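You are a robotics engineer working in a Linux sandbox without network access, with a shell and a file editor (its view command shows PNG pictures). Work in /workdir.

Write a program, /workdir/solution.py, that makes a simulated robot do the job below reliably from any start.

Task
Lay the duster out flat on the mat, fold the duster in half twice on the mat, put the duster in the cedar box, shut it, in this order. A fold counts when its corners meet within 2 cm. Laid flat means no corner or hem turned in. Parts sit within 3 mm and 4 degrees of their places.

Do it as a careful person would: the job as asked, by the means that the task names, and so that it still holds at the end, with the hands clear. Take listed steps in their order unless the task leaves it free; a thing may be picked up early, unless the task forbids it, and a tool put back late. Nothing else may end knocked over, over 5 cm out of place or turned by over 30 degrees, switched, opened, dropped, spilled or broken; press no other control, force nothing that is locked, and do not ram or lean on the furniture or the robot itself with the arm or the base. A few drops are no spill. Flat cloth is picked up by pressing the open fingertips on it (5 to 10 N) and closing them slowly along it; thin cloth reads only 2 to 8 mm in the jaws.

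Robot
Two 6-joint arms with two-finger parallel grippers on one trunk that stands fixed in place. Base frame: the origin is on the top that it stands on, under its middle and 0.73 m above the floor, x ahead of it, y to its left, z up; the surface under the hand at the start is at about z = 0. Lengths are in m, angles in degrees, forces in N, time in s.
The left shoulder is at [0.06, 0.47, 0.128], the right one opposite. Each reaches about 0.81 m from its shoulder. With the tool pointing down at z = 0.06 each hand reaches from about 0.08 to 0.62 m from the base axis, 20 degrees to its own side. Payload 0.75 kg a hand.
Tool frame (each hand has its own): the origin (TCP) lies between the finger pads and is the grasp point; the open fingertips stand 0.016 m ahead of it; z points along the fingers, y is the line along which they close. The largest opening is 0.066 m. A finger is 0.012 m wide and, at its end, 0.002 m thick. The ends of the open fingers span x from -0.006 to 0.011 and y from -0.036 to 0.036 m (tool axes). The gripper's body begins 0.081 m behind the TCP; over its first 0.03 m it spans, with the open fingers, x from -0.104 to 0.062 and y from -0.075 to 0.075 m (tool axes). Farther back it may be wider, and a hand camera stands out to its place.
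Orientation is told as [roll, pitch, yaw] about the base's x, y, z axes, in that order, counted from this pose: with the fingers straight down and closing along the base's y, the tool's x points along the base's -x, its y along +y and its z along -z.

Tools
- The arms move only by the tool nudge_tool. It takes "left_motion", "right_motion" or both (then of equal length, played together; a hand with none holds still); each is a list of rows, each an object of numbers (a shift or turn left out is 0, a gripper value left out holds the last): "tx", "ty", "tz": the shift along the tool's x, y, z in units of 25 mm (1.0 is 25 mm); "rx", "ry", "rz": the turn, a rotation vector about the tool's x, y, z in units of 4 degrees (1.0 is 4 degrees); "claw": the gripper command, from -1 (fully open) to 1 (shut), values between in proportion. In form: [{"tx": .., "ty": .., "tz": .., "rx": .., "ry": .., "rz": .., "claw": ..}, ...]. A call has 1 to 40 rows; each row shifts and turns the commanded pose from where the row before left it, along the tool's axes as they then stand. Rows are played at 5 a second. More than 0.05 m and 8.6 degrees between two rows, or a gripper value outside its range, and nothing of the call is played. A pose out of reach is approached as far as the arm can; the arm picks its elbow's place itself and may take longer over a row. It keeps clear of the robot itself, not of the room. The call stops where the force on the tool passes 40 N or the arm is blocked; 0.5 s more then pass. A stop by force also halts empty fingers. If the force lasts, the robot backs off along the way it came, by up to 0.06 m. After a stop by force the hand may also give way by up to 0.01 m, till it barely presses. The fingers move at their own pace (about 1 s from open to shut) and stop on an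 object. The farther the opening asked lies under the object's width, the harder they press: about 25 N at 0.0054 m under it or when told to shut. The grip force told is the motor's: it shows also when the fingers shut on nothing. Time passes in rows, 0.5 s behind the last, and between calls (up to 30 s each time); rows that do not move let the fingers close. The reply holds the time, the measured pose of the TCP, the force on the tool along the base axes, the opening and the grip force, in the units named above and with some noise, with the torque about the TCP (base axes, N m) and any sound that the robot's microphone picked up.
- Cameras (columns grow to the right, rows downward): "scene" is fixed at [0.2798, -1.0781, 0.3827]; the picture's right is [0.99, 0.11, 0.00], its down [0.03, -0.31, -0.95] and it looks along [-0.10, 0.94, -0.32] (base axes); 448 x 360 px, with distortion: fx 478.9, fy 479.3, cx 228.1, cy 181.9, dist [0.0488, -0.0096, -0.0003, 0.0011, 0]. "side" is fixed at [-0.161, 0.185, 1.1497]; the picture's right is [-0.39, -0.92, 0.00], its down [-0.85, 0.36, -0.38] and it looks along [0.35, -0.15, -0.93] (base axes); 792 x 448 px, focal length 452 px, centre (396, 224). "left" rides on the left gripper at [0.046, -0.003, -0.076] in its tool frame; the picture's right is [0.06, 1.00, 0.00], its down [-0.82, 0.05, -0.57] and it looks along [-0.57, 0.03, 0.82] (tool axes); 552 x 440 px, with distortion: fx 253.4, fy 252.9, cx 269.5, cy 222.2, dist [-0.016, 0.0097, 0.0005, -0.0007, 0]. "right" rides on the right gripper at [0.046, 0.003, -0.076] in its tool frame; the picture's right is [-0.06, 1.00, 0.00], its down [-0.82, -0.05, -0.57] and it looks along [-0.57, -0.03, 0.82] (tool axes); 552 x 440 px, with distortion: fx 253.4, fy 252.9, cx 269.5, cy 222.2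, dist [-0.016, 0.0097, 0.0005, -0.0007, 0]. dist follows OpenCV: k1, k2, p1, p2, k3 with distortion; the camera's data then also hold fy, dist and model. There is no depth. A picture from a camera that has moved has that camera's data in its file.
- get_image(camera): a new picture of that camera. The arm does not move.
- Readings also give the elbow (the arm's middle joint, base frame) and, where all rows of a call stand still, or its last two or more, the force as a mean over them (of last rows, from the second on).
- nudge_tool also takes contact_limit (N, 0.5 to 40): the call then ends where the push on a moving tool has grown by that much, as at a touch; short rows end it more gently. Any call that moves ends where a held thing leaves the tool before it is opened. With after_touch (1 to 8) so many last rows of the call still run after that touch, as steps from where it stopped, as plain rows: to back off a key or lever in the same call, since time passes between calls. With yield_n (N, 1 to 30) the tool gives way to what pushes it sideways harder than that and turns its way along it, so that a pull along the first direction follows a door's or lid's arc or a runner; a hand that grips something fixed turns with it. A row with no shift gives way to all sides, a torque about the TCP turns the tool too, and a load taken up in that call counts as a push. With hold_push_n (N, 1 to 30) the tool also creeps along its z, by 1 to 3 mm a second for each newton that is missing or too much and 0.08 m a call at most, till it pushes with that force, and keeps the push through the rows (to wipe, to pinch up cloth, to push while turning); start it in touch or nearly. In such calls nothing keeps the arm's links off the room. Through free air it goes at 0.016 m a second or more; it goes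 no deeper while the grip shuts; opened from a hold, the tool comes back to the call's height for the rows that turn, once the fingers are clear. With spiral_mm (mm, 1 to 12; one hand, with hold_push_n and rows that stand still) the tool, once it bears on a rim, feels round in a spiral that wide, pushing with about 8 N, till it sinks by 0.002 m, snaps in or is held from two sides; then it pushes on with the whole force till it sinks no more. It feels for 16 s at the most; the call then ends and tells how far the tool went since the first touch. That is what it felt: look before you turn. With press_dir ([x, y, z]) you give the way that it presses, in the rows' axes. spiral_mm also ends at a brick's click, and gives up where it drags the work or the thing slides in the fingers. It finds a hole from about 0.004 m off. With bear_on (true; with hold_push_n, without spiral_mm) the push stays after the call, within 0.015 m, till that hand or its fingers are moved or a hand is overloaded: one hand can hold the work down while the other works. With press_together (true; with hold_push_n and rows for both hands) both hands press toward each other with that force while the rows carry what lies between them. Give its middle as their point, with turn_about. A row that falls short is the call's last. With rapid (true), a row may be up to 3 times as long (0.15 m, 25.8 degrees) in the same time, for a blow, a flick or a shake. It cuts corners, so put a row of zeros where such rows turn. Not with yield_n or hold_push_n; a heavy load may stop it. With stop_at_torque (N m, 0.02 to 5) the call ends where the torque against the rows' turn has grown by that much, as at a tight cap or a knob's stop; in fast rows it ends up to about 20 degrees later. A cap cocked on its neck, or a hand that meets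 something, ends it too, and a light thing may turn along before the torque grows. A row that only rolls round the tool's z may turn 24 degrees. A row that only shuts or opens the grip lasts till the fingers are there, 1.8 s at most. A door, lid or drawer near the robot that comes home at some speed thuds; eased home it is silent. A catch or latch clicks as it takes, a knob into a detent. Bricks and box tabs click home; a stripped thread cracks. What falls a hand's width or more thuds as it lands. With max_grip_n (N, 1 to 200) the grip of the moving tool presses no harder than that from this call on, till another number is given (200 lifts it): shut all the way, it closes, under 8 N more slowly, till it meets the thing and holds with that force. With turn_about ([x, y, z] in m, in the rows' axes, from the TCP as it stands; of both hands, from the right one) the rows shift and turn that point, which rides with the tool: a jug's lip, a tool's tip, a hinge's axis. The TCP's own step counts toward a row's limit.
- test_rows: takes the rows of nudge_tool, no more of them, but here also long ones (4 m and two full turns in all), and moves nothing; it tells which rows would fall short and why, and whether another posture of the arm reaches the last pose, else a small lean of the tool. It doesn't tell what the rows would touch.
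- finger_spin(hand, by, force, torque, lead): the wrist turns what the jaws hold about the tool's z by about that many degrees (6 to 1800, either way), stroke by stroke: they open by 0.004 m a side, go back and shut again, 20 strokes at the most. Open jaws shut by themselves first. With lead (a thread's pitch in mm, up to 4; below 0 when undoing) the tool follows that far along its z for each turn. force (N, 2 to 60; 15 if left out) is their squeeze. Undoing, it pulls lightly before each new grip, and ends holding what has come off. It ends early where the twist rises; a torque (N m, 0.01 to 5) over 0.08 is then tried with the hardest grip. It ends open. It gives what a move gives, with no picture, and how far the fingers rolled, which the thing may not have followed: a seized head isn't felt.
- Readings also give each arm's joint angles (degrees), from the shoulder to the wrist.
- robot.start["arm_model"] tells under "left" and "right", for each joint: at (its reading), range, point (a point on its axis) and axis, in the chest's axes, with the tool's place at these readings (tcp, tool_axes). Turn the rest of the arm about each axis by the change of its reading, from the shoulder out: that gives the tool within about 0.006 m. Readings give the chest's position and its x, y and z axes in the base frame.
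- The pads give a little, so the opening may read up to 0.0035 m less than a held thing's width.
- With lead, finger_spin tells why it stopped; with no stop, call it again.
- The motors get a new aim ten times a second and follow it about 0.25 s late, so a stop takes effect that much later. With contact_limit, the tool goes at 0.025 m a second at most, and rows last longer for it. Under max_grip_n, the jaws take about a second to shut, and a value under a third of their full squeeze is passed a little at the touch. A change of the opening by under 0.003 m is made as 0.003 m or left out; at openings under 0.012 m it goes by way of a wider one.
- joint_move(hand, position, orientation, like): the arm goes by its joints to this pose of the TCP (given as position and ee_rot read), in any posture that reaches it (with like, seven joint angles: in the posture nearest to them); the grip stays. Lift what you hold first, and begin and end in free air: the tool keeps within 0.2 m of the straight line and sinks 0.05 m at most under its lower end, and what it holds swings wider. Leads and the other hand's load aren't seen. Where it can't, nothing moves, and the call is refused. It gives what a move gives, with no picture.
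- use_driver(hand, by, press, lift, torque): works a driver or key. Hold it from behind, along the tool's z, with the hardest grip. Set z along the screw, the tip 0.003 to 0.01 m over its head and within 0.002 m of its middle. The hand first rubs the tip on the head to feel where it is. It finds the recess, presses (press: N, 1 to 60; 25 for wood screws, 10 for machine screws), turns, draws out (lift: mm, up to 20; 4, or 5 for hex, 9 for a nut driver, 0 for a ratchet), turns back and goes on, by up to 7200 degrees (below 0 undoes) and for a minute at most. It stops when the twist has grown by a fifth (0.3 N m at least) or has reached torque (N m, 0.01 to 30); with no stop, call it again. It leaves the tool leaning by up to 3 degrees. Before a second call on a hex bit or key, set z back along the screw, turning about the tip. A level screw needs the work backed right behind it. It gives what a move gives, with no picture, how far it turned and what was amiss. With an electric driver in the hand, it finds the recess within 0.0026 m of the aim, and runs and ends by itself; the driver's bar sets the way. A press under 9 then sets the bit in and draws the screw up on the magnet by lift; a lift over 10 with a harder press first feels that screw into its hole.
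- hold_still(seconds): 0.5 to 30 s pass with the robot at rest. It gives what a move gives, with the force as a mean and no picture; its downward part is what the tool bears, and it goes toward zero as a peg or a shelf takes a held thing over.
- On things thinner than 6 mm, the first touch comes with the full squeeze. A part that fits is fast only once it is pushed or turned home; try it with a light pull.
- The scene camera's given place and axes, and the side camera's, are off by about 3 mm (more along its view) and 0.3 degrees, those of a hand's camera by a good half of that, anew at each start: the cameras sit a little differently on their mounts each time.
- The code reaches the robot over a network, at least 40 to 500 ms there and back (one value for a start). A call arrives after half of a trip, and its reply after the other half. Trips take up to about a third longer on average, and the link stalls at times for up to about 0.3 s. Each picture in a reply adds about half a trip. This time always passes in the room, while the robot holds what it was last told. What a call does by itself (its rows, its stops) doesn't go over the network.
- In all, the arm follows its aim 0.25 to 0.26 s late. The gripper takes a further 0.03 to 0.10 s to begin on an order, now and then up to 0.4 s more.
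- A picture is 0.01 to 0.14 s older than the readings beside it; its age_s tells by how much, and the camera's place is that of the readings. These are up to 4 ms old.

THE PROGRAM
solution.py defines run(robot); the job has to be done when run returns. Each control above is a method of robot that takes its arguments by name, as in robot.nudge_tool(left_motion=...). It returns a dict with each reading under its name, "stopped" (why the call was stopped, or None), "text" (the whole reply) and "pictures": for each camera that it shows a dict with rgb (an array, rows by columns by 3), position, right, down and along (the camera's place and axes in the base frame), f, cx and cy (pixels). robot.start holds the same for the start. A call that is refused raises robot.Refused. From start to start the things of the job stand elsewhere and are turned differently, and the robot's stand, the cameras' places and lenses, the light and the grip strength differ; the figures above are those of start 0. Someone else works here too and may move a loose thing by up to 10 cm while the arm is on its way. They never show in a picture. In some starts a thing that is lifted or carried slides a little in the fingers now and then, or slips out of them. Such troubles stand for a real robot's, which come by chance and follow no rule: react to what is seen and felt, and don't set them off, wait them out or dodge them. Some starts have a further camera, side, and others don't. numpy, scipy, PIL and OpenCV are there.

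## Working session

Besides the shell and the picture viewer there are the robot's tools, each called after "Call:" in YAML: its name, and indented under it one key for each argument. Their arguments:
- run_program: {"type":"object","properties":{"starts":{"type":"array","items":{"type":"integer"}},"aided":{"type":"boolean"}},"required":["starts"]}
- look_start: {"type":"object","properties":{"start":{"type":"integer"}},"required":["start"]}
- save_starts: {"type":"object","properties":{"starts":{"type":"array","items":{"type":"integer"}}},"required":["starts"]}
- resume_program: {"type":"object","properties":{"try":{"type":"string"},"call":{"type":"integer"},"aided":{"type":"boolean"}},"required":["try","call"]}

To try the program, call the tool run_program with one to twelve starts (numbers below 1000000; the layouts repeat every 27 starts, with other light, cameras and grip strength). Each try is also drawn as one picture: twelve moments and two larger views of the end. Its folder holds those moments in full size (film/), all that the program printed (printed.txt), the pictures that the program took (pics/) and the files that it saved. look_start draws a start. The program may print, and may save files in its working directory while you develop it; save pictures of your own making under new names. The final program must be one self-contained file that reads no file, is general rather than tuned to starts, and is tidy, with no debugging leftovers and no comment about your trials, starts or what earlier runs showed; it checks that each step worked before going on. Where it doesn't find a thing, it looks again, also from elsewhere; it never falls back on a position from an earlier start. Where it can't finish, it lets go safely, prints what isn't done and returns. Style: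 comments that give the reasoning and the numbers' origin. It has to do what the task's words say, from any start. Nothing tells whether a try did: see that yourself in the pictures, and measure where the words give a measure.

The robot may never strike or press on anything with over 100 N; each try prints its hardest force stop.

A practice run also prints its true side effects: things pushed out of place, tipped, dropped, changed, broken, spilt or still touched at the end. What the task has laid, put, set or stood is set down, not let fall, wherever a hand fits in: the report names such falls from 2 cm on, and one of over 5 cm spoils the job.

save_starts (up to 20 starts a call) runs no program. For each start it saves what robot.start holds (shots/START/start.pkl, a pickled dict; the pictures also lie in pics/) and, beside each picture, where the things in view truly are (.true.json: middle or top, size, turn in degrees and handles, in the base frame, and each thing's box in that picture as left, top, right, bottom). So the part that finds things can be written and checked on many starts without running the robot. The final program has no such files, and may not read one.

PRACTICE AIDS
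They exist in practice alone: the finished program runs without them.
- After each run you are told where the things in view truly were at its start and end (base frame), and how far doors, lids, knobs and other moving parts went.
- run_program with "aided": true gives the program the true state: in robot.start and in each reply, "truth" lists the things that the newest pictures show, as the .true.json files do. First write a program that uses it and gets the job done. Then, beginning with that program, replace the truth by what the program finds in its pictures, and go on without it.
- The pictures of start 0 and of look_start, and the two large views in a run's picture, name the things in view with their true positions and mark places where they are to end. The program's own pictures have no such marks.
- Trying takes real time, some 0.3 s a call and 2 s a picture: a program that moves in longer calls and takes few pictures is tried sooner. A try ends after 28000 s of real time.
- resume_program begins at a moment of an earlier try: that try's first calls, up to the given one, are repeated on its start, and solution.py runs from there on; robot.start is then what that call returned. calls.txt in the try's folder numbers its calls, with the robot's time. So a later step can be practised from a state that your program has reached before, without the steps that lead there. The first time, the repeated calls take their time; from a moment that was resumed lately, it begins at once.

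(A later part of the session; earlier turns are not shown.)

```bash
cd /workdir && cat runs/070_start32/log.txt | cut -c1-200 | sed -n 1,70p; cat tmp/f2h.py | sed -n '/class Turn/,$p' | head -90
```

```text
 #1 look 1 left 
 #2 look 2 right 
 #3 t269.9 r 8 [0.2698, -0.2618, 0.2152] [3.1, -0.5, 54.6] F [7.0, 6.5, 3.9] w 0.0657 0.0   
 #4 look 3 scene start
STATE start t270 #4 w [660, 657] moved [[0, 0, 0], [0, 0, 0], [0, 0, 0], [0, 0, 0]] gaps [7, 270, 8, 268, 276, 263]
 #5 t273.5 l 11 [0.3096, -0.0535, 0.0537] [-2.4, -30.6, 0.1] F [-0.3, -2.8, 5.0] w 0.03 0.1   
 #5 t273.5 r 11 [0.2693, -0.2623, 0.2148] [3.1, -0.4, 54.7] F [5.2, 5.5, 1.6] w 0.0297 0.2   
 #6 t274.7 l 2 [0.3119, -0.0524, 0.0427] [-1.2, -30.4, -0.2] F [-5.7, 15.6, 0.5] w 0.03 0.1   
 #7 t276.7 l 6 [0.3132, -0.0544, 0.0347] [-1.6, -30.6, 0.1] F [0.09, -1.42, 4.02] w 0.03 0.1   
 #8 t278.5 l 5 [0.314, -0.0554, 0.0225] [-1.8, -30.8, 0.3] F [-0.22, -1.41, 5.19] w 0.03 0.2   
 #9 t280.4 l 5 [0.3143, -0.0557, 0.0223] [-1.9, -30.9, 0.3] F [-2.28, 6.07, 6.69] w 0.03 0.0   
 #10 t282.1 l 5 [0.3144, -0.0562, 0.0222] [-2.0, -31.0, 0.4] F [-2.0, 4.71, 7.84] w 0.03 0.1   
 #11 t284.0 l 5 [0.3148, -0.057, 0.022] [-2.2, -31.1, 0.5] F [-0.66, -1.02, 8.25] w 0.0297 0.0   
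 #12 t286.6 l 8 [0.3181, -0.0693, 0.0222] [-2.1, -31.3, 0.7] F [-2.37, 9.87, 7.59] w 0.0018 32.9   
 #13 t288.8 l 7 [0.3125, -0.0567, 0.0359] [-28.6, -26.3, 12.8] F [4.5, -15.3, -3.5] w 0.0018 32.2   
 #14 look 4 scene lifted
STATE lifted t289 #14 w [18, 297] moved [[4, 1, 0], [4, 2, 1], [10, 9, 0], [10, 8, 0]] gaps [7, 276, 9, 274, 282, 268]
 #15 t292.1 r 10 [0.3776, -0.0754, 0.0559] [52.1, -5.1, 59.4] F [1.4, 0.3, 4.9] w 0.0498 0.1   
 #16 t293.3 r 2 [0.3752, -0.0815, 0.0452] [52.5, -4.5, 59.0] F [5.8, 5.0, 1.6] w 0.0498 0.0   
 #17 look 5 right pre
STATE pre t293 #17 w [21, 498] moved [[4, 1, 0], [4, 2, 1], [10, 9, 0], [10, 8, 0]] gaps [7, 276, 9, 274, 282, 268]
 #18 t295.6 r 5 [0.371, -0.0845, 0.0374] [52.3, -4.4, 58.6] F [15.53, 9.72, -2.97] w 0.0498 0.0   
 #19 t297.4 r 5 [0.3695, -0.0852, 0.0373] [51.9, -4.7, 58.2] F [15.69, 8.1, -1.93] w 0.0498 0.0   
STATE miss [24, -35, -27]
 #20 t300.0 r 9 [0.337, -0.086, 0.0373] [52.4, -4.5, 57.4] F [14.4, 5.3, -1.9] w 0.0498 0.1   
STATE miss [94, -69, -26]
 #21 look 6 right in
STATE in t300 #21 w [18, 498] moved [[4, 1, 0], [4, 2, 1], [7, 18, 0], [8, 12, -1]] gaps [7, 273, 11, 272, 279, 266]
 #22 look 7 scene 
 #23 t303.2 r 7 [0.3208, -0.1185, 0.0371] [53.0, -4.7, 58.9] F [11.5, 8.9, -4.4] w 0.0495 0.0   
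 #24 look 8 right half
STATE half t303 #24 w [18, 495] moved [[4, 1, 0], [4, 2, 1], [-14, 15, 24], [-21, 7, 30]] gaps [7, 253, 20, 245, 259, 239]
 #25 t305.9 r 7 [0.3192, -0.1602, 0.0367] [52.8, -4.8, 58.8] F [10.3, 8.3, -4.2] w 0.0495 0.1   
 #26 t307.1 r 2 [0.3234, -0.1684, 0.0368] [51.9, -4.3, 58.6] F [10.0, 6.0, -5.8] w 0.0498 0.0   
STATE miss [-4, -33, -25]
 #27 look 9 right end
STATE end t307 #27 w [18, 498] moved [[4, 1, 0], [4, 2, 1], [-2, 12, 20], [5, 10, 20]] gaps [7, 265, 5, 270, 271, 264]
 #28 look 10 scene 
 #29 t310.6 r 9 [0.3362, -0.1766, 0.0317] [52.3, -5.0, 58.4] F [-9.71, -3.91, 2.39] w 0.0024 33.2   
 #30 look 11 right shut
STATE shut t311 #30 w [18, 24] moved [[4, 1, 0], [4, 2, 1], [-1, 14, 31], [2, 14, 34]] gaps [7, 267, 7, 268, 272, 263]
 #31 t314.9 l 14 [0.265, -0.049, 0.1014] [-5.4, -40.2, -78.5] F [2.7, -7.9, -6.7] w 0.0021 33.6   
 #31 t314.9 r 14 [0.2625, -0.1657, 0.1083] [6.5, -28.6, 85.6] F [8.5, 7.9, -1.4] w 0.0024 32.8   
 #32 look 12 scene up
STATE up t315 #32 w [21, 24] moved [[43, 6, 0], [44, 6, 1], [-84, 30, 122], [-83, 27, 119]] gaps [6, 188, 9, 184, 190, 182]
 #33 t318.0 l 9 [0.1851, -0.0465, 0.0894] [25.7, -35.8, -147.1] F [2.4, -5.0, 1.5] w 0.0021 33.2   
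 #33 t318.0 r 9 [0.1634, -0.1637, 0.0868] [-25.1, -16.5, 107.7] F [1.6, 0.8, 3.5] w 0.0024 33.5   
 #34 look 13 scene over
STATE over t318 #34 w [21, 24] moved [[43, 6, 0], [44, 6, 1], [-200, 38, 104], [-190, 35, 99]] gaps [6, 109, 6, 105, 107, 106]
 #35 t321.0 l 8 [0.1577, -0.0442, 0.0363] [36.0, -16.8, 167.9] F [-4.9, 9.9, 1.9] w 0.0021 33.2   
 #35 t321.0 r 8 [0.1294, -0.164, 0.0266] [-44.6, 2.3, 117.7] F [0.1, 0.8, 4.9] w 0.0024 33.3   
 #36 look 14 scene laid
STATE laid t321 #36 w [21, 24] moved [[31, 7, 0], [32, 8, 2], [-241, 44, 41], [-232, 38, 34]] gaps [6, 46, 9, 35, 43, 38]
 #37 look 15 right 
 #38 look 16 left 
 #39 t325.3 l 4 [0.1577, -0.0446, 0.0363] [36.0, -16.8, 167.8] F [-1.22, 1.83, -0.54] w 0.0201 0.0   
 #39 t325.3 r 4 [0.1292, -0.1646, 0.0261] [-44.6, 2.8, 118.0] F [0.56, 0.68, 2.54] w 0.0204 0.0   
 #40 look 17 scene open
STATE open t325 #40 w [201, 204] moved [[31, 7, 0], [32, 8, 1], [-247, 39, 26], [-238, 38, 24]] gaps [6, 31, 3, 26, 28, 29]
 #41 t327.8 l 6 [0.1738, -0.0209, 0.0676] [35.7, -17.2, 167.1] F [5.3, -11.1, -5.5] w 0.0201 0.1   
 #41 t327.8 r 6 [0.0981, -0.1847, 0.0543] [-44.2, 4.3, 118.2] F [1.6, 1.7, -8.3] w 0.0204 0.0   
 #42 t329.4 l 4 [0.172, -0.0168, 0.1143] [35.1, -17.6, 167.3] F [-0.1, -1.8, -7.0] w 0.0201 0.0   
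 #42 t329.4 r 4 [0.0952, -0.1845, 0.1158] [-43.6, 4.3, 119.0] F [-0.1, 1.2, -6.9] w 0.0204 0.1   
 #43 look 18 scene free
STATE free t329 #43 w [201, 204] moved [[31, 7, 0], [32, 8, 1], [-250, 34, 11], [-242, 32, 0]] gaps [6, 18, 10, 9, 15, 13]
 #44 t333.4 r 13 [0.2685, -0.2641, 0.2133] [2.9, -0.1, 54.6] F [-1.4, -0.5, -4.9] w 0.066 0.1   
 #45 t338.4 l 21 [0.272, 0.272, 0.2171] [0.3, -0.9, -47.7] F [7.1, -6.5, 2.5] w 0.0657 0.1   
 #47 t341.0 r 6 [0.1816, -0.1082, 0.2498] [3.2, 10.5, 50.3] F [-3.6, -10.6, -6.1] w 0.066 0.0   
 #48 look 19 right 
QUAD 1 x t341 #48 open 0.26 mid [176, -100] sides [140, 139, 133, 136] diag [199, 188] blunt [7, 3, 3, 3] tip [131, 111, 105, 108] stray 4 true sides [5, 15, 4, 9] diag [13, 13] open 0.26 top 0.021 z[
class Turn:
    def __init__(s,rig,q,aL=0.035,bL=0.022,biteL=0.03,lean=30,tl=25,off=30,tilt=50,depth=0.028,inset=0.018,op=0.05,lift=0.03,entry=0.035,drag=0.02,over=0.0,zR=0.012,zL=0.02,tm=40):
        L,R=rig.arms; s.biteL=biteL; s.op=op
        K,M=q.at(1,0),q.at(1,1); v=unit(M-K); u=unit(q.at(1,0.5)-q.at(0,0.5)); U=vec(u,0); s.u,s.v=u,v
        s.g=Grip(M-aL*u-(bL-biteL/2)*v,attitude(bearing(u),lean),-v); sL=s.g.shut(biteL).spot
        rot=lambda ax,deg: rotation(ax*np.radians(deg))
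        LL=[rot(U,-tl)@s.g.R,attitude(bearing(u)-90,tm),rot(U,-35)@attitude(bearing(u)-180,lean-10)]
        s.lift=[tip_pose(vec(sL,0.015),s.g.R),tip_pose(vec(sL,lift),LL[0])]
        R0=beak_R(heading(bearing(-u)-off),tilt,-90); s.R0=R0
        RR=[R0,attitude(bearing(u)+90,28),beak_R(heading(bearing(u)+off),tilt-5,90)]
        s.out=low_tip(vec(M+0.012*u-entry*v,0.004),R0,op); s.inn=low_tip(vec(M-depth*u-entry*v,0.004),R0,op)
        sR=K-depth*u+inset*v; s.sR=sR; s.end=low_tip(vec(sR,0.004),R0,op)
        mix=lambda X,f: between(pose_of(0,X[int(f>0.5)]),pose_of(0,X[int(f>0.5)+1]),2*f-int(f>0.5))[:3,:3]
        sp={L:sL,R:sR}; a={L:(sL-q.at(0.5,1))@u,R:(sR-q.at(0.5,0))@u}; z0={L:lift,R:0.02}; z1={L:zL,R:zR}
        s.arc=[]
        for f in (0,0.15,0.3,0.45,0.6,0.75,0.9,1.0):
            o={L:mix(LL,f),R:mix(RR,f)}; s.arc.append({h:tip_pose(vec(sp[h]+u*(drag-a[h]*(1-np.cos(np.pi*f))-over*f),a[h]*0.7*np.sin(np.pi*f)+z0[h]*(1-f)+z1[h]*f),o[h]) for h in (L,R)})
```

```bash
cd /workdir && cat src/90_job.py src/70_flat.py && cat devh.py
```

```text
# ---------------------------------------------------------------- the job

MOST_LAYS = 40          # in all; a duster that behaves needs four or five
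MOST_ROUNDS = 5         # of laying out, folding and stowing


class Job:
    STEPS = ("lay the duster out flat", "fold it once", "fold it again", "put it in the box", "shut the box")

    def __init__(self, robot):
        self.rig = Rig(robot)
        self.scout = Scout(self.rig)
        self.chance = np.random.default_rng(0)
        self.done = 0                       # how many of the steps hold
        self.lays = 0
        self.last_seen = self.box = self.hem_laid = None

    @property
    def place(self):
        """The flat duster's middle: as near as the mast allows, and wholly on the mat."""
        return self.scout.on_mat(0.06, -0.015)

    def lowest(self, place):
        return LID_ON_BOX + 0.016 if self.scout.wooden(place) else 0.015

    def let_go(self):
        let_go(self.rig, self.rig.arms, self.lowest)

    def look(self, radius=0.19, height=0.003):
        outline = self.scout.duster(self.last_seen, radius, height)
        self.last_seen = outline.middle
        return outline

    def find_box(self):
        self.box = self.scout.find("box", box_in, [] if self.box is None else [self.box[0]])

    def within_box(self, places):
        """How far these places lie inside the box's walls."""
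        middle, yaw = self.box
        return BOX_INNER / 2 - np.abs((places - middle) @ spin("z", yaw)[:2, :2]).max(-1)

    def shift_onto_mat(self, quad):
        """The shift that puts all corners 6 mm inside the mat's edge; zero if they are on it."""
        corners, room = self.scout.from_mat(quad.corners), MAT_SIZE / 2
        if np.abs(corners).max() < room - 0.002:
            return vec(0, 0)
        shift = np.minimum(room - 0.008 - corners.max(0), 0) + np.maximum(0.008 - room - corners.min(0), 0)
        return self.scout.calibration.mat[:2, :2] @ shift

    # ------------------------------------------------------------ laying out

    def fetches(self, outline):
        """Plans that bring the cloth back to the mat from the box or from its board."""
        self.find_box()
        places, depth = outline.chart.places[outline.mask], outline.depth[outline.mask]
        # The open fingers need 35 mm to the walls, on either side of them.
        free = np.abs(self.within_box(places) + 0.004) > 0.04
        spot = places[np.argmax(np.minimum(depth, 0.03) + 0.03 * free)]
        floor = BOX_FLOOR if self.scout.wooden(spot) else 0.0
        for turn in (0, 90):
            yield from one_handed(self.rig.left, spot, heading(self.box[1] + turn), self.place, floor)

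    def ways_to_spread(self, outline, history):
        """The next moves, best first, as (kind, plans).

        Hung by a corner, the heap shows the corner across from it.  Hung by those two, it shows a
        whole hem.  Hung by a hem, it opens; each further hem takes out what the last one left.
        """
        rig, lays = self.rig, [None] + [kind for kind in history if kind not in ("missed", "slide")]
        last, place = lays[-1], self.place + vec(0, self.chance.uniform(-0.005, 0.005))
        stuck = lays[-3:] == ["hem"] * 3 and outline.openness < 0.8
        if (last in ("ends", "hem") or outline.openness > 0.7) and not stuck:
            hems = []
            for doubt, first, end in outline.hems():
                way = bearing(outline.rim[end] - outline.rim[first])
                if last == "ends":
                    # That lay leaves a triangle: its far side is a bend, its left side a single hem.
                    doubt += 9 * (abs(wrap(way - 90)) < 20) - 3 * (abs(wrap(way + 135)) < 30)
                elif last == "hem":
                    # The hem that was just laid keeps what its pinches have caught.
                    doubt += 1.5 * (abs(wrap(way - self.hem_laid)) < 45)
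                hems.append((doubt, first, end))
            for rank, (doubt, first, end) in enumerate(sorted(hems)):
                if doubt < 4.5:
                    # With the best hem out of reach, the cloth goes where both hands reach all of it.
                    yield "hem", lays_by_a_hem(rig, outline, place + min(rank, 1) * vec(0.05, 0.065), first, end)
        if last == "corner" or (last != "ends" and outline.openness > 0.45):
            yield "ends", lays_by_both_ends(rig, outline, place)
        yield "corner", lays_by_a_corner(rig, outline, place)

    def next_move(self, quad, history):
        outline = quad.outline
        self.scout.rest()
        if self.scout.wooden(outline.chart.places[outline.mask]).mean() < 0.5:
            moves = self.ways_to_spread(outline, history)
            if quad.is_flat() and history[-3:] != ["slide"] * 3:
                moves = itertools.chain([("slide", slides(self.rig, quad, self.shift_onto_mat(quad)))], moves)
            if history[-2:] == ["missed"] * 2:
                moves = [("corner", lays_from_anywhere(self.rig, outline, self.place, self.chance))]
            for kind, makers in moves:
                plan = first_feasible(self.rig, makers, self.scout.wooden)
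                if plan:
                    return kind, plan
        plan = first_feasible(self.rig, self.fetches(outline))
        if plan is None:
            raise Trouble("no hand can take hold of the duster where it lies")
        return "fetch", plan

    def make_move(self, kind, plan):
        """Tells what became of the move: its kind, 'missed' or 'lost'."""
        if kind == "slide":
            plan.carry(self.rig)
            return kind
        if not plan.take(self.rig):
            return "missed"
        self.last_seen = self.place
        # A hem is laid briskly, so that the far corners keep trailing.
        if not plan.carry(self.rig, 0.4 if kind == "hem" else 0.22):
            return "lost"
        if kind == "hem":
            self.hem_laid = 90 * np.sign(plan.end[0] - plan.start[0])
            smooth_and_let_go(self.rig, plan.turned, plan.bite)
        return kind

    def lay_out(self):
        history = []
        while True:
            quad = Quad(self.look())
            if quad.is_flat() and not self.shift_onto_mat(quad).any():
                quad = self.scout.inspect(quad)
                if quad.is_flat() and not self.shift_onto_mat(quad).any():
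                    return quad
            if self.lays == MOST_LAYS:
                raise Trouble("the duster will not lie flat")
            self.lays += 1
            move = self.next_move(quad, history)
            try:
                history.append(self.make_move(*move))
            except Trouble:
                history.append("missed")
            self.let_go()

    # ------------------------------------------------------------ folding and stowing

    def fold(self, quad, folds, before, after):
        """Folds a cloth that measures 'before' into one that measures 'after'."""
        for _ in range(3):
            self.scout.rest()
            plan = first_feasible(self.rig, folds(self.rig, quad, self.place), self.scout.wooden)
            if plan is None:
                raise Trouble("the hands cannot fold the duster where it lies")
            if plan.take(self.rig) and plan.carry(self.rig):
                self.last_seen = self.place + vec(-0.03 * (after == PACKET), 0.035)
            self.let_go()
            quad = Quad(self.look(0.17, 0.005))
            if quad.is_folded(*after) and norm(self.shift_onto_mat(quad)) < 0.02:
                return quad
            if not quad.is_folded(*before):
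                break
        raise Trouble("the fold's corners do not meet")

    def stow(self, packet):
        for _ in range(3):
            self.find_box()
            plan = first_feasible(self.rig, (lambda: Stow(self.rig.left, packet, self.box, side) for side in (90, -90)))
            if plan is None:
                raise Trouble("the hand cannot take the folded duster where it lies")
            if plan.take(self.rig) and plan.carry(self.rig):
                return self.check_stowed()
            self.let_go()
            packet = Quad(self.look(0.12, 0.005))
            if not packet.is_folded(*PACKET) or self.scout.wooden(packet.middle):
                break
        raise Trouble("the folded duster was not carried to the box")

    def check_stowed(self):
        self.find_box()
        self.last_seen = self.box[0]
        outline = Outline(self.box[0], BOX_FLOOR + 0.006, self.scout.wooden)
        outline.add(self.rig.left.view)
        if outline.mask is None or self.within_box(outline.close().rim).min() < -0.004:
            raise Trouble("the duster is not wholly in the box")
        if not Quad(outline).is_folded(*PACKET):
            raise Trouble("the duster came unfolded in the box")

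    def fold_into_box(self):
        """A step that fails has spoiled the ones before it, so they are done again."""
        for rounds_left in reversed(range(MOST_ROUNDS)):
            try:
                self.done = 0
                quad = self.lay_out()
                self.done = 1
                quad = self.fold(quad, first_folds, SQUARE, STRIP)
                self.done = 2
                quad = self.fold(quad, second_folds, STRIP, PACKET)
                self.done = 3
                self.stow(quad)
                self.done = 4
                return
            except Trouble as trouble:
                if not rounds_left or self.lays == MOST_LAYS:
                    raise
                print(f"Starting over: {trouble}.")
                self.let_go()

    # ------------------------------------------------------------ shutting

    def lid_seen(self, view):
        """The lid's middle, its yaw, and the height of its upper face: on the board or on the box."""
        for height in (LID_ON_BOARD, LID_ON_BOX):
            found = lid_in(view, height)
            if found and abs(found[2]) < 0.02:
                return found[0], found[1], height + found[2]
        return None

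    def shut(self):
        guesses = []
        for _ in range(6):
            middle, yaw, height = self.scout.find("lid", self.lid_seen, guesses)
            on_box = height > (LID_ON_BOARD + LID_ON_BOX) / 2
            # A lid whose plug has not entered stands 3 mm or more too high.
            if on_box and height < LID_ON_BOX + 0.002 and norm(middle - self.box[0]) < 0.006:
                self.done = 5
                return
            level = max(height, LID_ON_BOX) if on_box else LID_ON_BOARD
            plan = first_feasible(self.rig, (lambda: Shut(self.rig.left, (middle, yaw), level, self.box, hand_yaw)
                                             for hand_yaw in (-45, -70, -20, 0, -90)))
            if plan is None:
                raise Trouble("the hand cannot take the lid where it lies")
            plan.carry(self.rig)
            guesses = [self.box[0], middle]
        raise Trouble("the lid does not go home")

    def withdraw(self):
        self.let_go()
        self.scout.rest()


def run(robot):
    job = Job(robot)
    try:
        job.scout.calibrate()
        job.fold_into_box()
        job.shut()
        print("Done: the duster is folded twice and lies in the shut box.")
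    except Trouble as trouble:
        print(f"Gave up: {trouble}.  Not done: {'; '.join(Job.STEPS[job.done:])}.")
    try:
        job.withdraw()
    except Trouble as trouble:
        print(f"The hands could not be drawn back: {trouble}.")
# ---------------------------------------------------------------- plans for laying the duster out

# Where two pinches lie close together, the hands get past each other by leaning in opposite ways.
LEAN_PAIRS = ((None, None), ((25,), (-25,)), ((25,), (25,)), ((-25,), (25,)), ((35,), (35,)), ((35,), (-25,)))


def corner_spot(outline, index, inset, aside=0.0):
    """A spot this far inside a corner of the rim, and the direction that leads in."""
    corner = outline.rim[index]
    near = outline.chart.places[outline.mask]
    inward = unit(near[np.linalg.norm(near - corner, axis=1) < 0.07].mean(0) - corner)
    return corner + inset * inward + aside * across(inward), inward


def one_handed(arm, spot, inward, place, floor=0.0):
    """Plans that hang the cloth from one pinch and draw it across the mat from left to right."""
    start, end = place + vec(0.06, 0.2), place + vec(0.05, -0.08 if side_of(arm) > 0 else -0.21)
    for turn in (wrap(90 - bearing(inward)), 0.0):
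        for grip in grips_at(arm, spot, across(inward), floor=floor):
            yield lambda: Lay({arm: grip}, 0.05, 0.35, start, end, turn)


def lays_by_a_corner(rig, outline, place):
    """One hand hangs the cloth by a corner: the corner across from it then trails."""
    angles = outline.angles(0.07)
    corners = sorted(outline.corners(), key=lambda i: angles[i] + 300 * norm(outline.rim[i] - place))
    for spot, inward in [corner_spot(outline, i, 0.042) for i in corners] + [(outline.middle, vec(0, -1))]:
        for arm in sorted(rig.arms, key=lambda arm: norm(spot - arm.shoulder[:2])):
            yield from one_handed(arm, spot, inward, place)


def lays_from_anywhere(rig, outline, place, chance):
    """Where the corners give no hold, any spot well inside the rim will stir the heap."""
    spots = outline.chart.places[outline.depth > min(0.03, 0.8 * outline.depth.max())]
    for spot in chance.choice(spots, 6):
        for arm in sorted(rig.arms, key=lambda arm: norm(spot - arm.shoulder[:2])):
            yield from one_handed(arm, spot, heading(chance.uniform(0, 180)), place)


def two_handed(rig, ends, place, hang, bite, trailing=None):
    """Plans for two pinches given as (spot, closing, slide); 'trailing' points into the cloth."""
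    options = []
    for left, right in (ends, ends[::-1]):
        turn = wrap(90 - bearing(left[0] - right[0]))
        outward = trailing is None or heading(bearing(trailing) + turn)[0] < 0
        if abs(turn) < 115:
            options.append((abs(turn) + 60 * outward, left, right, turn, outward))
    for _, left, right, turn, outward in sorted(options, key=lambda option: option[0]):
        # Toward the robot the lay ends close to the mast, so the hands lean away from it.
        for short, leans in itertools.product((0.0, 0.015, 0.03), LEAN_PAIRS):
            start, end = (place + vec(x, 0) for x in ((-0.08 + short, 0.2 - short) if outward
                                                      else (0.24, 0.005 - SIDE / 2 + short)))
            ahead = None if trailing is None else 0 if outward else -18
            for grips in itertools.product(*(grips_at(arm, *spot, leans=lean)
                                             for arm, spot, lean in zip(rig.arms, (left, right), leans))):
                yield lambda: Lay(dict(zip(rig.arms, grips)), bite, hang, start, end, turn, ahead)


def lays_by_a_hem(rig, outline, place, first, last):
    """Both hands take a hem by its ends and close along it."""
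    run = outline.stretch_of_rim(first, last)
    along = unit(run[-1] - run[0])
    bite, ends = 0.044, []
    for points, way in ((run, along), (run[::-1], -along)):
        # Both fingertips have to land on the cloth, also where the corner is pointed.
        for steps, inset in itertools.product(range(14, 32), (0.012, 0.016)):
            skew = wrap(bearing(points[steps + 11] - points[steps - 11]) - bearing(way))
            closing = heading(bearing(way) + np.clip(skew, -10, 10))
            spot = points[steps] + inset * across(along)
            if outline.inside([spot + closing * bite / 2, spot - closing * bite / 2]).min() > 0.0055:
                break
        ends.append((spot, closing, way))
    return two_handed(rig, ends, place, 0.245, bite, across(along))


def lays_by_both_ends(rig, outline, place):
    """Both hands take the points farthest apart, which leaves the two other corners hanging.

    One pinch sits beside the line between them, so that those corners do not cover each other.
    """
    gaps = np.linalg.norm(outline.rim[:, None] - outline.rim, axis=2)
    tips = sorted(np.unravel_index(gaps.argmax(), gaps.shape), key=lambda i: outline.angles(0.05)[i])
    along = unit(outline.rim[tips[1]] - outline.rim[tips[0]])
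    narrow = corner_spot(outline, tips[0], 0.04)[0]
    for aside in (0.028, -0.028, 0.018, -0.018, 0.0):
        broad = corner_spot(outline, tips[1], 0.035 + abs(aside), aside)[0]
        if outline.inside([broad + across(along) * side for side in (0.022, -0.022)]).min() > 0.004:
            break
    ends = [(spot, across(along), (0, 0)) for spot in (narrow, broad)]
    return two_handed(rig, ends, place, 0.225, 0.05)


def wipes(rig, strokes):
    """Plans for two strokes given as (spot, shift); the left hand takes the one farther left."""
    strokes = sorted(strokes, key=lambda stroke: -stroke[0][1])
    for closing in (vec(0, 1), vec(1, 1), vec(1, -1), vec(1, 0)):
        for grips in itertools.product(*(grips_at(arm, spot, closing) for arm, (spot, _) in zip(rig.arms, strokes))):
            yield lambda: Wipe({arm: (grip, shift) for arm, grip, (_, shift) in zip(rig.arms, grips, strokes)})


def slides(rig, quad, shift):
    """Both hands draw the flat cloth along by the side that leads."""
    lead = np.argmax((quad.corners + np.roll(quad.corners, -1, 0)) @ shift)
    first, last = quad.corners[lead], quad.corners[(lead + 1) % 4]
    along = unit(last - first)
    shift = shift + 0.007 * unit(shift)     # the soft joints give that much before the cloth moves
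    return wipes(rig, [(spot + 0.035 * across(along), shift) for spot in (first + 0.04 * along, last - 0.04 * along)])
import os, pickle, builtins, time, traceback
np.set_printoptions(precision=4,suppress=True,linewidth=200,legacy='1.25')
LOG=open('log.txt','a',buffering=1)
def log(*a): builtins.print(*a,file=LOG)
def print(*a): builtins.print(*a); log('PRINT',*a)
START=int(os.getcwd().split('start')[-1].split('_')[0])
mm=lambda x: np.round(np.asarray(x,float)*1000).astype(int).tolist()
class Spy:
    """wraps the robot: logs every call and keeps pictures"""
    def __init__(s,robot): s.r=robot; s.start=robot.start; s.Refused=robot.Refused; s.n=0; s.calls=0; s.truth={t['name']:t for t in robot.start.get('truth',[])}; s.last=robot.start; s.job=None; s.tag=''; s.outs=0; s.kind='start'; s.tests=0
    def __getattr__(s,name):
        def call(**kw):
            r=getattr(s.r,name)(**kw); s.calls+=1
            for t in r.get('truth',[]): s.truth[t['name']]=t
            if name=='get_image':
                s.n+=1; pic=dict(r['pictures'][kw['camera']]); pic['rgb']=cv2.imencode('.png',pic['rgb'])[1]; j=s.job
                pickle.dump(dict(cam=kw['camera'],pic=pic,read={k:v for k,v in s.last.items() if k not in('pictures','truth')},truth=dict(s.truth),tag=s.tag,model=s.start['arm_model'],
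                    errors={a.name:a.errors for a in j.rig.arms} if j else None,grey={a.name:a.grey for a in j.rig.arms} if j else None,mat=j.scout.calibration.mat if j else None),open('look%03d.pkl'%s.n,'wb'))
                log(' #%d look %d %s'%(s.calls,s.n,kw['camera']),s.tag)
            elif name=='test_rows':
                s.tests+=1
                if 'short' in r['text']: log(' #%d test'%s.calls,r['text'][:260].replace('\n',' | '))
            elif 'left_position' in r:
                s.last=r
                for h in('left','right'):
                    if h+'_motion' in kw or kw.get('hand')==h:
                        log(' #%d t%.1f'%(s.calls,r['t']),h[0],len(kw.get(h+'_motion',[])),r[h+'_position'],r[h+'_ee_rot'],'F',r.get(h+'_mean force',r[h+'_ft_force']),'w',r[h+'_width'],r[h+'_finger_force'],{k:v for k,v in kw.items() if 'motion' not in k} or '',('STOP '+r['stopped'][:110]) if r['stopped'] else '',[l[:150] for l in r['text'].split('\n') if 'short' in l or 'sound' in l or 'heard' in l] or '')
            return r
        return call
    def mine(s,P):
        m=s.job.scout.calibration.mat
        return (np.asarray(P,float)-[0.158,-0.131,0])@(spin('z',wrap(bearing(m[:3,0]),90))).T+m[:3,3]
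    def corners(s): return s.mine(s.truth['duster']['own_corners']) if 'duster' in s.truth else None
    def now(s): return 't%.0f #%d'%(s.last.get('t',0),s.calls)
SPY=None
def patch(owner,name):
    def deco(f):
        old=getattr(owner,name); setattr(owner,name,lambda *a,**k: f(old,*a,**k)); return f
    return deco
@patch(Outline,'add')
def _(old,o,view): o.__dict__.setdefault('looks',[]).append(SPY.n); return old(o,view)
@patch(Quad,'__init__')
def _(old,q,o):
    old(q,o); SPY.outs+=1; c=SPY.corners(); d=SPY.truth.get('duster',{})
    tr=''
    if c is not None: tr='true sides %s diag %s open %s top %s'%(mm([norm((c[i]-c[(i+1)%4])[:2]) for i in range(4)]),mm([norm((c[0]-c[2])[:2]),norm((c[1]-c[3])[:2])]),d['lies_open'],d['top_z'])+' z%s'%mm([c[np.linalg.norm(c[:,:2]-k,axis=1).argmin(),2] for k in q.corners])+(' GAPS %s %s'%(gaps(),mm(c)) if SPY.kind in('F1','F2','box') else '')
    log('QUAD',SPY.outs,SPY.kind,SPY.now(),'open %.2f'%o.openness,'mid',mm(q.middle),'sides',mm(q.sides),'diag',mm(q.diagonals),'blunt',mm(q.blunt),'tip',[int(o.angles(0.01)[(i+np.arange(-8,9))%len(o.rim)].min()) for i in np.linalg.norm(o.rim[:,None]-q.corners,axis=2).argmin(0)],'stray',mm(q.stray),tr)
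    pickle.dump(dict(rim=o.rim,truth=c,tag=SPY.kind,looks=list(o.looks),open=o.openness,height=o.height,quad=q.corners,duster=d,call=SPY.calls),open('out%03d.pkl'%SPY.outs,'wb'))
def mark(pts):
    if not SPY.outs: return
    f='out%03d.pkl'%SPY.outs; o=pickle.load(open(f,'rb')); o['marks']=pts; pickle.dump(o,open(f,'wb'))
@patch(Job,'next_move')
def _(old,job,q,*a):
    o=q.outline; log('HEMS',[(round(d,1),int(norm(o.rim[a]-o.rim[b])*1000),int(bearing(o.rim[b]-o.rim[a]))) for d,a,b in o.hems()[:4]])
    kind,plan=old(job,q,*a); SPY.kind=kind; return kind,plan
_ff=first_feasible
def first_feasible(rig,makers,wooden=None):
    t0=time.process_time(); n=[0]; k=SPY.tests
    def count():
        for m in makers: n[0]+=1; yield m
    p=_ff(rig,count(),wooden); log('PLAN',type(p).__name__,'tried',n[0],'tests',SPY.tests-k,'cpu %.1f'%(time.process_time()-t0),mm(getattr(p,'end',0)))
    if hasattr(p,'grips'): mark([g.spot for g in p.grips.values()])
    return p
@patch(Lay,'carry')
def _(old,p,rig,*a):
    ok=old(p,rig,*a); log('ACT',SPY.kind,ok,mm([a.width*10 for a in p.grips]),SPY.now())
    if not ok: SPY.kind+='-x'
    return ok
@patch(Lay,'take')
def _(old,p,rig,*a):
    ok=old(p,rig,*a)
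    if not ok: log('ACT',SPY.kind,'missed',mm([a.width*10 for a in p.grips]),SPY.now()); SPY.kind+='-m'
    return ok
@patch(Job,'make_move')
def _(old,job,*a):
    try: return old(job,*a)
    except Trouble as t: log('TROUBLE',t,SPY.now()); SPY.kind+='-t'; raise
@patch(Wipe,'carry')
def _(old,p,rig): old(p,rig); log('ACT',SPY.kind,SPY.now())
@patch(Job,'fold')
def _(old,job,q,folds,*a): SPY.kind='F1' if folds is first_folds else 'F2'; log('STEP',SPY.kind,SPY.now()); return old(job,q,folds,*a)
@patch(Job,'stow')
def _(old,job,q): SPY.kind='box'; log('STEP stow',SPY.now()); return old(job,q)
@patch(Job,'shut')
def _(old,job): log('STEP shut',SPY.now()); return old(job)
@patch(Stow,'take')
def _(old,p,rig):
    mark([p.run[1]]); ok=old(p,rig); log('ACT beak',ok,p.arm.width,mm(p.arm.tip-vec(p.run[1],0)),SPY.now()); return ok
@patch(Shut,'take')
def _(old,p,rig):
    h=old(p,rig); log('ACT knob',h is not None,p.arm.width,SPY.now()); return h
@patch(Scout,'find')
def _(old,s,name,*a):
    f=old(s,name,*a); t=SPY.truth.get('cedar '+name); log('FOUND',name,np.round(f[0]*1000,1),np.round(f[1:],4),(np.round(SPY.mine(t['centre'])*1000,1),t['yaw'],t['tilt']) if t else '',SPY.now()); return f
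@patch(Scout,'calibrate')
def _(old,s):
    old(s); c=s.calibration; log('CAL',[c.count(a) for a in s.rig.arms],mm(c.mat[:2,3]),round(bearing(c.mat[:3,0]),1),[a.grey for a in s.rig.arms],SPY.now())
    pickle.dump(({a.name:a.errors for a in s.rig.arms},c.mat,SPY.start['arm_model'],{a.name:a.grey for a in s.rig.arms}),open('/workdir/tmp/cal%d.pkl'%START,'wb'))
@patch(Job,'__init__')
def _(old,job,robot): old(job,robot); SPY.job=job
def TP(x,y,z,yaw,lean=0): return tip_pose(vec(x,y,z),attitude(yaw,lean))
def rejob(boot='cal'):
    errors,mat,model,*grey=pickle.load(open('/workdir/tmp/%s%d.pkl'%(boot,START),'rb'))
    st=dict(SPY.start)
    if 'left_position' not in st: st.update(SPY.hold_still(seconds=0.5))
    st['arm_model']=model; SPY.start=st; SPY.last=st; job=Job(SPY); job.scout.calibration.mat=mat
    for a in job.rig.arms: a.errors=errors[a.name]; a.grey=grey[0][a.name] if grey else None; a.view.pose=a.camera_pose(a.view.angles,a.view.told); a.view.tool=a.pose
    return job
def shot(cam='scene',tag=''):
    SPY.tag=tag; SPY.get_image(camera=cam); SPY.tag=''
_run=run
def main(): _run(SPY)
def run(robot):
    global SPY
    SPY=Spy(robot)
    try: main()
    except Exception: log('CRASH',traceback.format_exc())
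    log('END',SPY.now())
_pinch=pinch
def pinch(rig,grips,bite,push):
    fold=SPY.kind=='F1'; c0=SPY.corners()
    ok=_pinch(rig,grips,bite,push)
    if fold and c0 is not None:
        SPY.tag='pinched'; rig.look(rig.right); SPY.tag=''
        c=SPY.corners(); o=np.argsort(c0[:,0]+0.1*c0[:,1])
        log('PINCHED',[(mm((a.tip-vec(g.spot,0))*10),round(np.degrees(np.arcsin(a.pose[2,1])),1)) for a,g in grips.items()],[(a.width,SPY.last[a.name+'_finger_force']) for a in grips],'spots',mm([g.spot for g in grips.values()]),'corners',mm(c0[o,:2]),'moved',mm((c-c0)[o,:2]))
    return ok
@patch(Rig,'follow')
def _(old,rig,stages,**k):
    r=old(rig,stages,**k)
    if SPY.kind=='F1' and holding(rig.arms) and SPY.corners() is not None:
        shot(tag='held'); c=SPY.corners(); log('HELD',mm([a.tip for a in rig.arms]),[a.width for a in rig.arms],mm(c))
    return r

def gaps():
    c=SPY.corners(); return mm([norm(c[i]-c[j]) for i,j in ((0,1),(1,2),(2,3),(3,0),(0,2),(1,3))])

def pairs():
    c=SPY.corners(); return mm(c) if c is not None else None
@patch(TurnOver,'take')
def _(old,p,rig):
    ok=old(p,rig); shot('right','scooped'); log('ACT scoop',ok,[a.width for a in rig.arms],'tips',mm([a.tip for a in rig.arms]),'plan',mm([p.starts[a] for a in rig.arms]),pairs(),SPY.now()); return ok
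@patch(TurnOver,'corner_shift')
def _(old,p,view):
    r=old(p,view); log('ACT shift',mm(r),'target',mm(p.target),'tip',mm(SPY.job.rig.right.tip),pairs()); return r
@patch(TurnOver,'carry')
def _(old,p,rig):
    ok=old(p,rig); log('ACT turned',ok,SPY.now()); return ok
```

```bash
cd /workdir && sed -n '/^class Stow/,$p' tmp/src_1600/75_fold.py; cat tmp/f2h.py | sed -n '/def run/,$p' | head -60; grep -h "ACT beak" runs/0[56]*/log.txt | tail -20; cat build.py
```

```text
class Stow:
    """A plan: the left hand takes the packet by its closed corner and lays it into the box.

    All layers meet at that corner, so none can shift against another while they hang from it.
    The jaws come tilted like a beak, the lower finger under the packet and the upper one over it.
    """

    BITE, DEPTH = 0.04, 0.018
    # The fingertips' way down, as (distance past the box's middle along its diagonal, height).  The
    # packet hangs 0.17 m long: its low end brushes over the rim, and so trails when it lands.
    WAY_IN = ((-0.17, 0.26), (-0.17, 0.22), (-0.10, 0.20), (-0.04, 0.16), (0.01, 0.11), (0.05, 0.07), (0.08, 0.042))

    def __init__(self, arm, packet, box, side):
        self.arm, self.side = arm, side
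        self.out = unit(packet.at(1, 1) - packet.middle)
        reach = packet.outline.rim @ self.out
        corner = packet.outline.rim[reach > reach.max() - 0.015].mean(0)
        self.corner = corner + self.out * (reach.max() - corner @ self.out)
        middle, yaw = box
        self.diagonal = heading(bearing(self.out) + wrap(yaw + 45 - bearing(self.out), 90))
        held, over = self.corner - self.DEPTH * self.out, middle + self.WAY_IN[0][0] * self.diagonal
        self.up = [self.beak(held - 0.01 * self.out, 0.04), self.beak(held - 0.05 * self.out, 0.13),
                   self.beak((held - 0.05 * self.out + over) / 2, 0.23, tilt=39)]
        self.down = [self.beak(middle + way * self.diagonal, height, out=self.diagonal, tilt=33)
                     for way, height in self.WAY_IN]

    def beak(self, place, height, opening=0.0, out=None, tilt=45):
        """The pose with the lower fingertip here, pointing against 'out'."""
        out = self.out if out is None else out
        R = rotation(vec(across(out), 0) * np.radians(tilt)) @ attitude(bearing(out) + self.side)
        return tip_pose(vec(place, height) + R[:, 1] * np.sign(R[2, 1]) * opening / 2, R)

    def before(self):
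        return {self.arm: self.beak(self.corner + 0.012 * self.out, 0.012, self.BITE)}

    def stages(self, rig):
        return approach(rig, self.before()) + [{self.arm: pose} for pose in self.up + self.down]

    def take(self, rig):
        arm, outside, inside = self.arm, self.corner + 0.012 * self.out, self.corner - self.DEPTH * self.out
        come_to(rig, self.before(), self.BITE)
        # Lower than 3 mm the fingertip sticks on the mat; the packet's bend is 10 mm high and more.
        lag = self.beak(outside, 0.004, self.BITE)[2, 3] - arm.pose[2, 3]
        rig.move({arm: shifted(arm.aim, UP * lag)}, speed=0.04)
        lead = arm.aim[:3, 3] - self.beak(outside, 0.004, self.BITE)[:3, 3]
        rig.move({arm: shifted(arm.aim, vec(inside - outside, 0))}, speed=0.03)
        for _ in range(3):
            openings = vec(np.linspace(min(arm.width, self.BITE), 0, 8)[1:], 0, 0)
            if not rig.play({arm: [(shifted(self.beak(inside, 0.011 - 0.007 * opening / self.BITE, opening), lead), opening)
                                   for opening in openings]}):
                break
        return holding([arm])

    def carry(self, rig):
        """True if the packet stayed in the hand until it lay in the box."""
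        arm = self.arm
        if not self.take(rig) or rig.move({arm: self.up + self.down}, speed=0.1) or not holding([arm]):
            return False
        pose = arm.aim
        upward = pose[:3, 1] * np.sign(pose[2, 1])
        rig.play({arm: [(shifted(pose, upward * opening / 2), opening) for opening in (0.007, 0.014, 0.02, 0.02)]})
        rig.move({arm: [shifted(arm.aim, -pose[:3, 2] * way) for way in (0.03, 0.1)]}, speed=0.07)
        return True
ACT beak True 0.0043 [-19, -13, 10] t304 #175
ACT beak True 0.0038 [-15, -14, 17] t374 #213
ACT beak True 0.0027 [-15, -12, 16] t332 #179
import sys,glob
def lib(upto='99'): return '\n\n'.join(open(f).read() for f in sorted(glob.glob('/workdir/src/[0-9]*.py')) if f.split('/')[-1][:2]<=upto)
if __name__=='__main__':
    s=lib(sys.argv[1] if len(sys.argv)>1 else '99')
    for f in sys.argv[2:]: s+='\n\n'+open(f).read()
    open('/workdir/solution.py','w').write(s); compile(s,'solution.py','exec')
```

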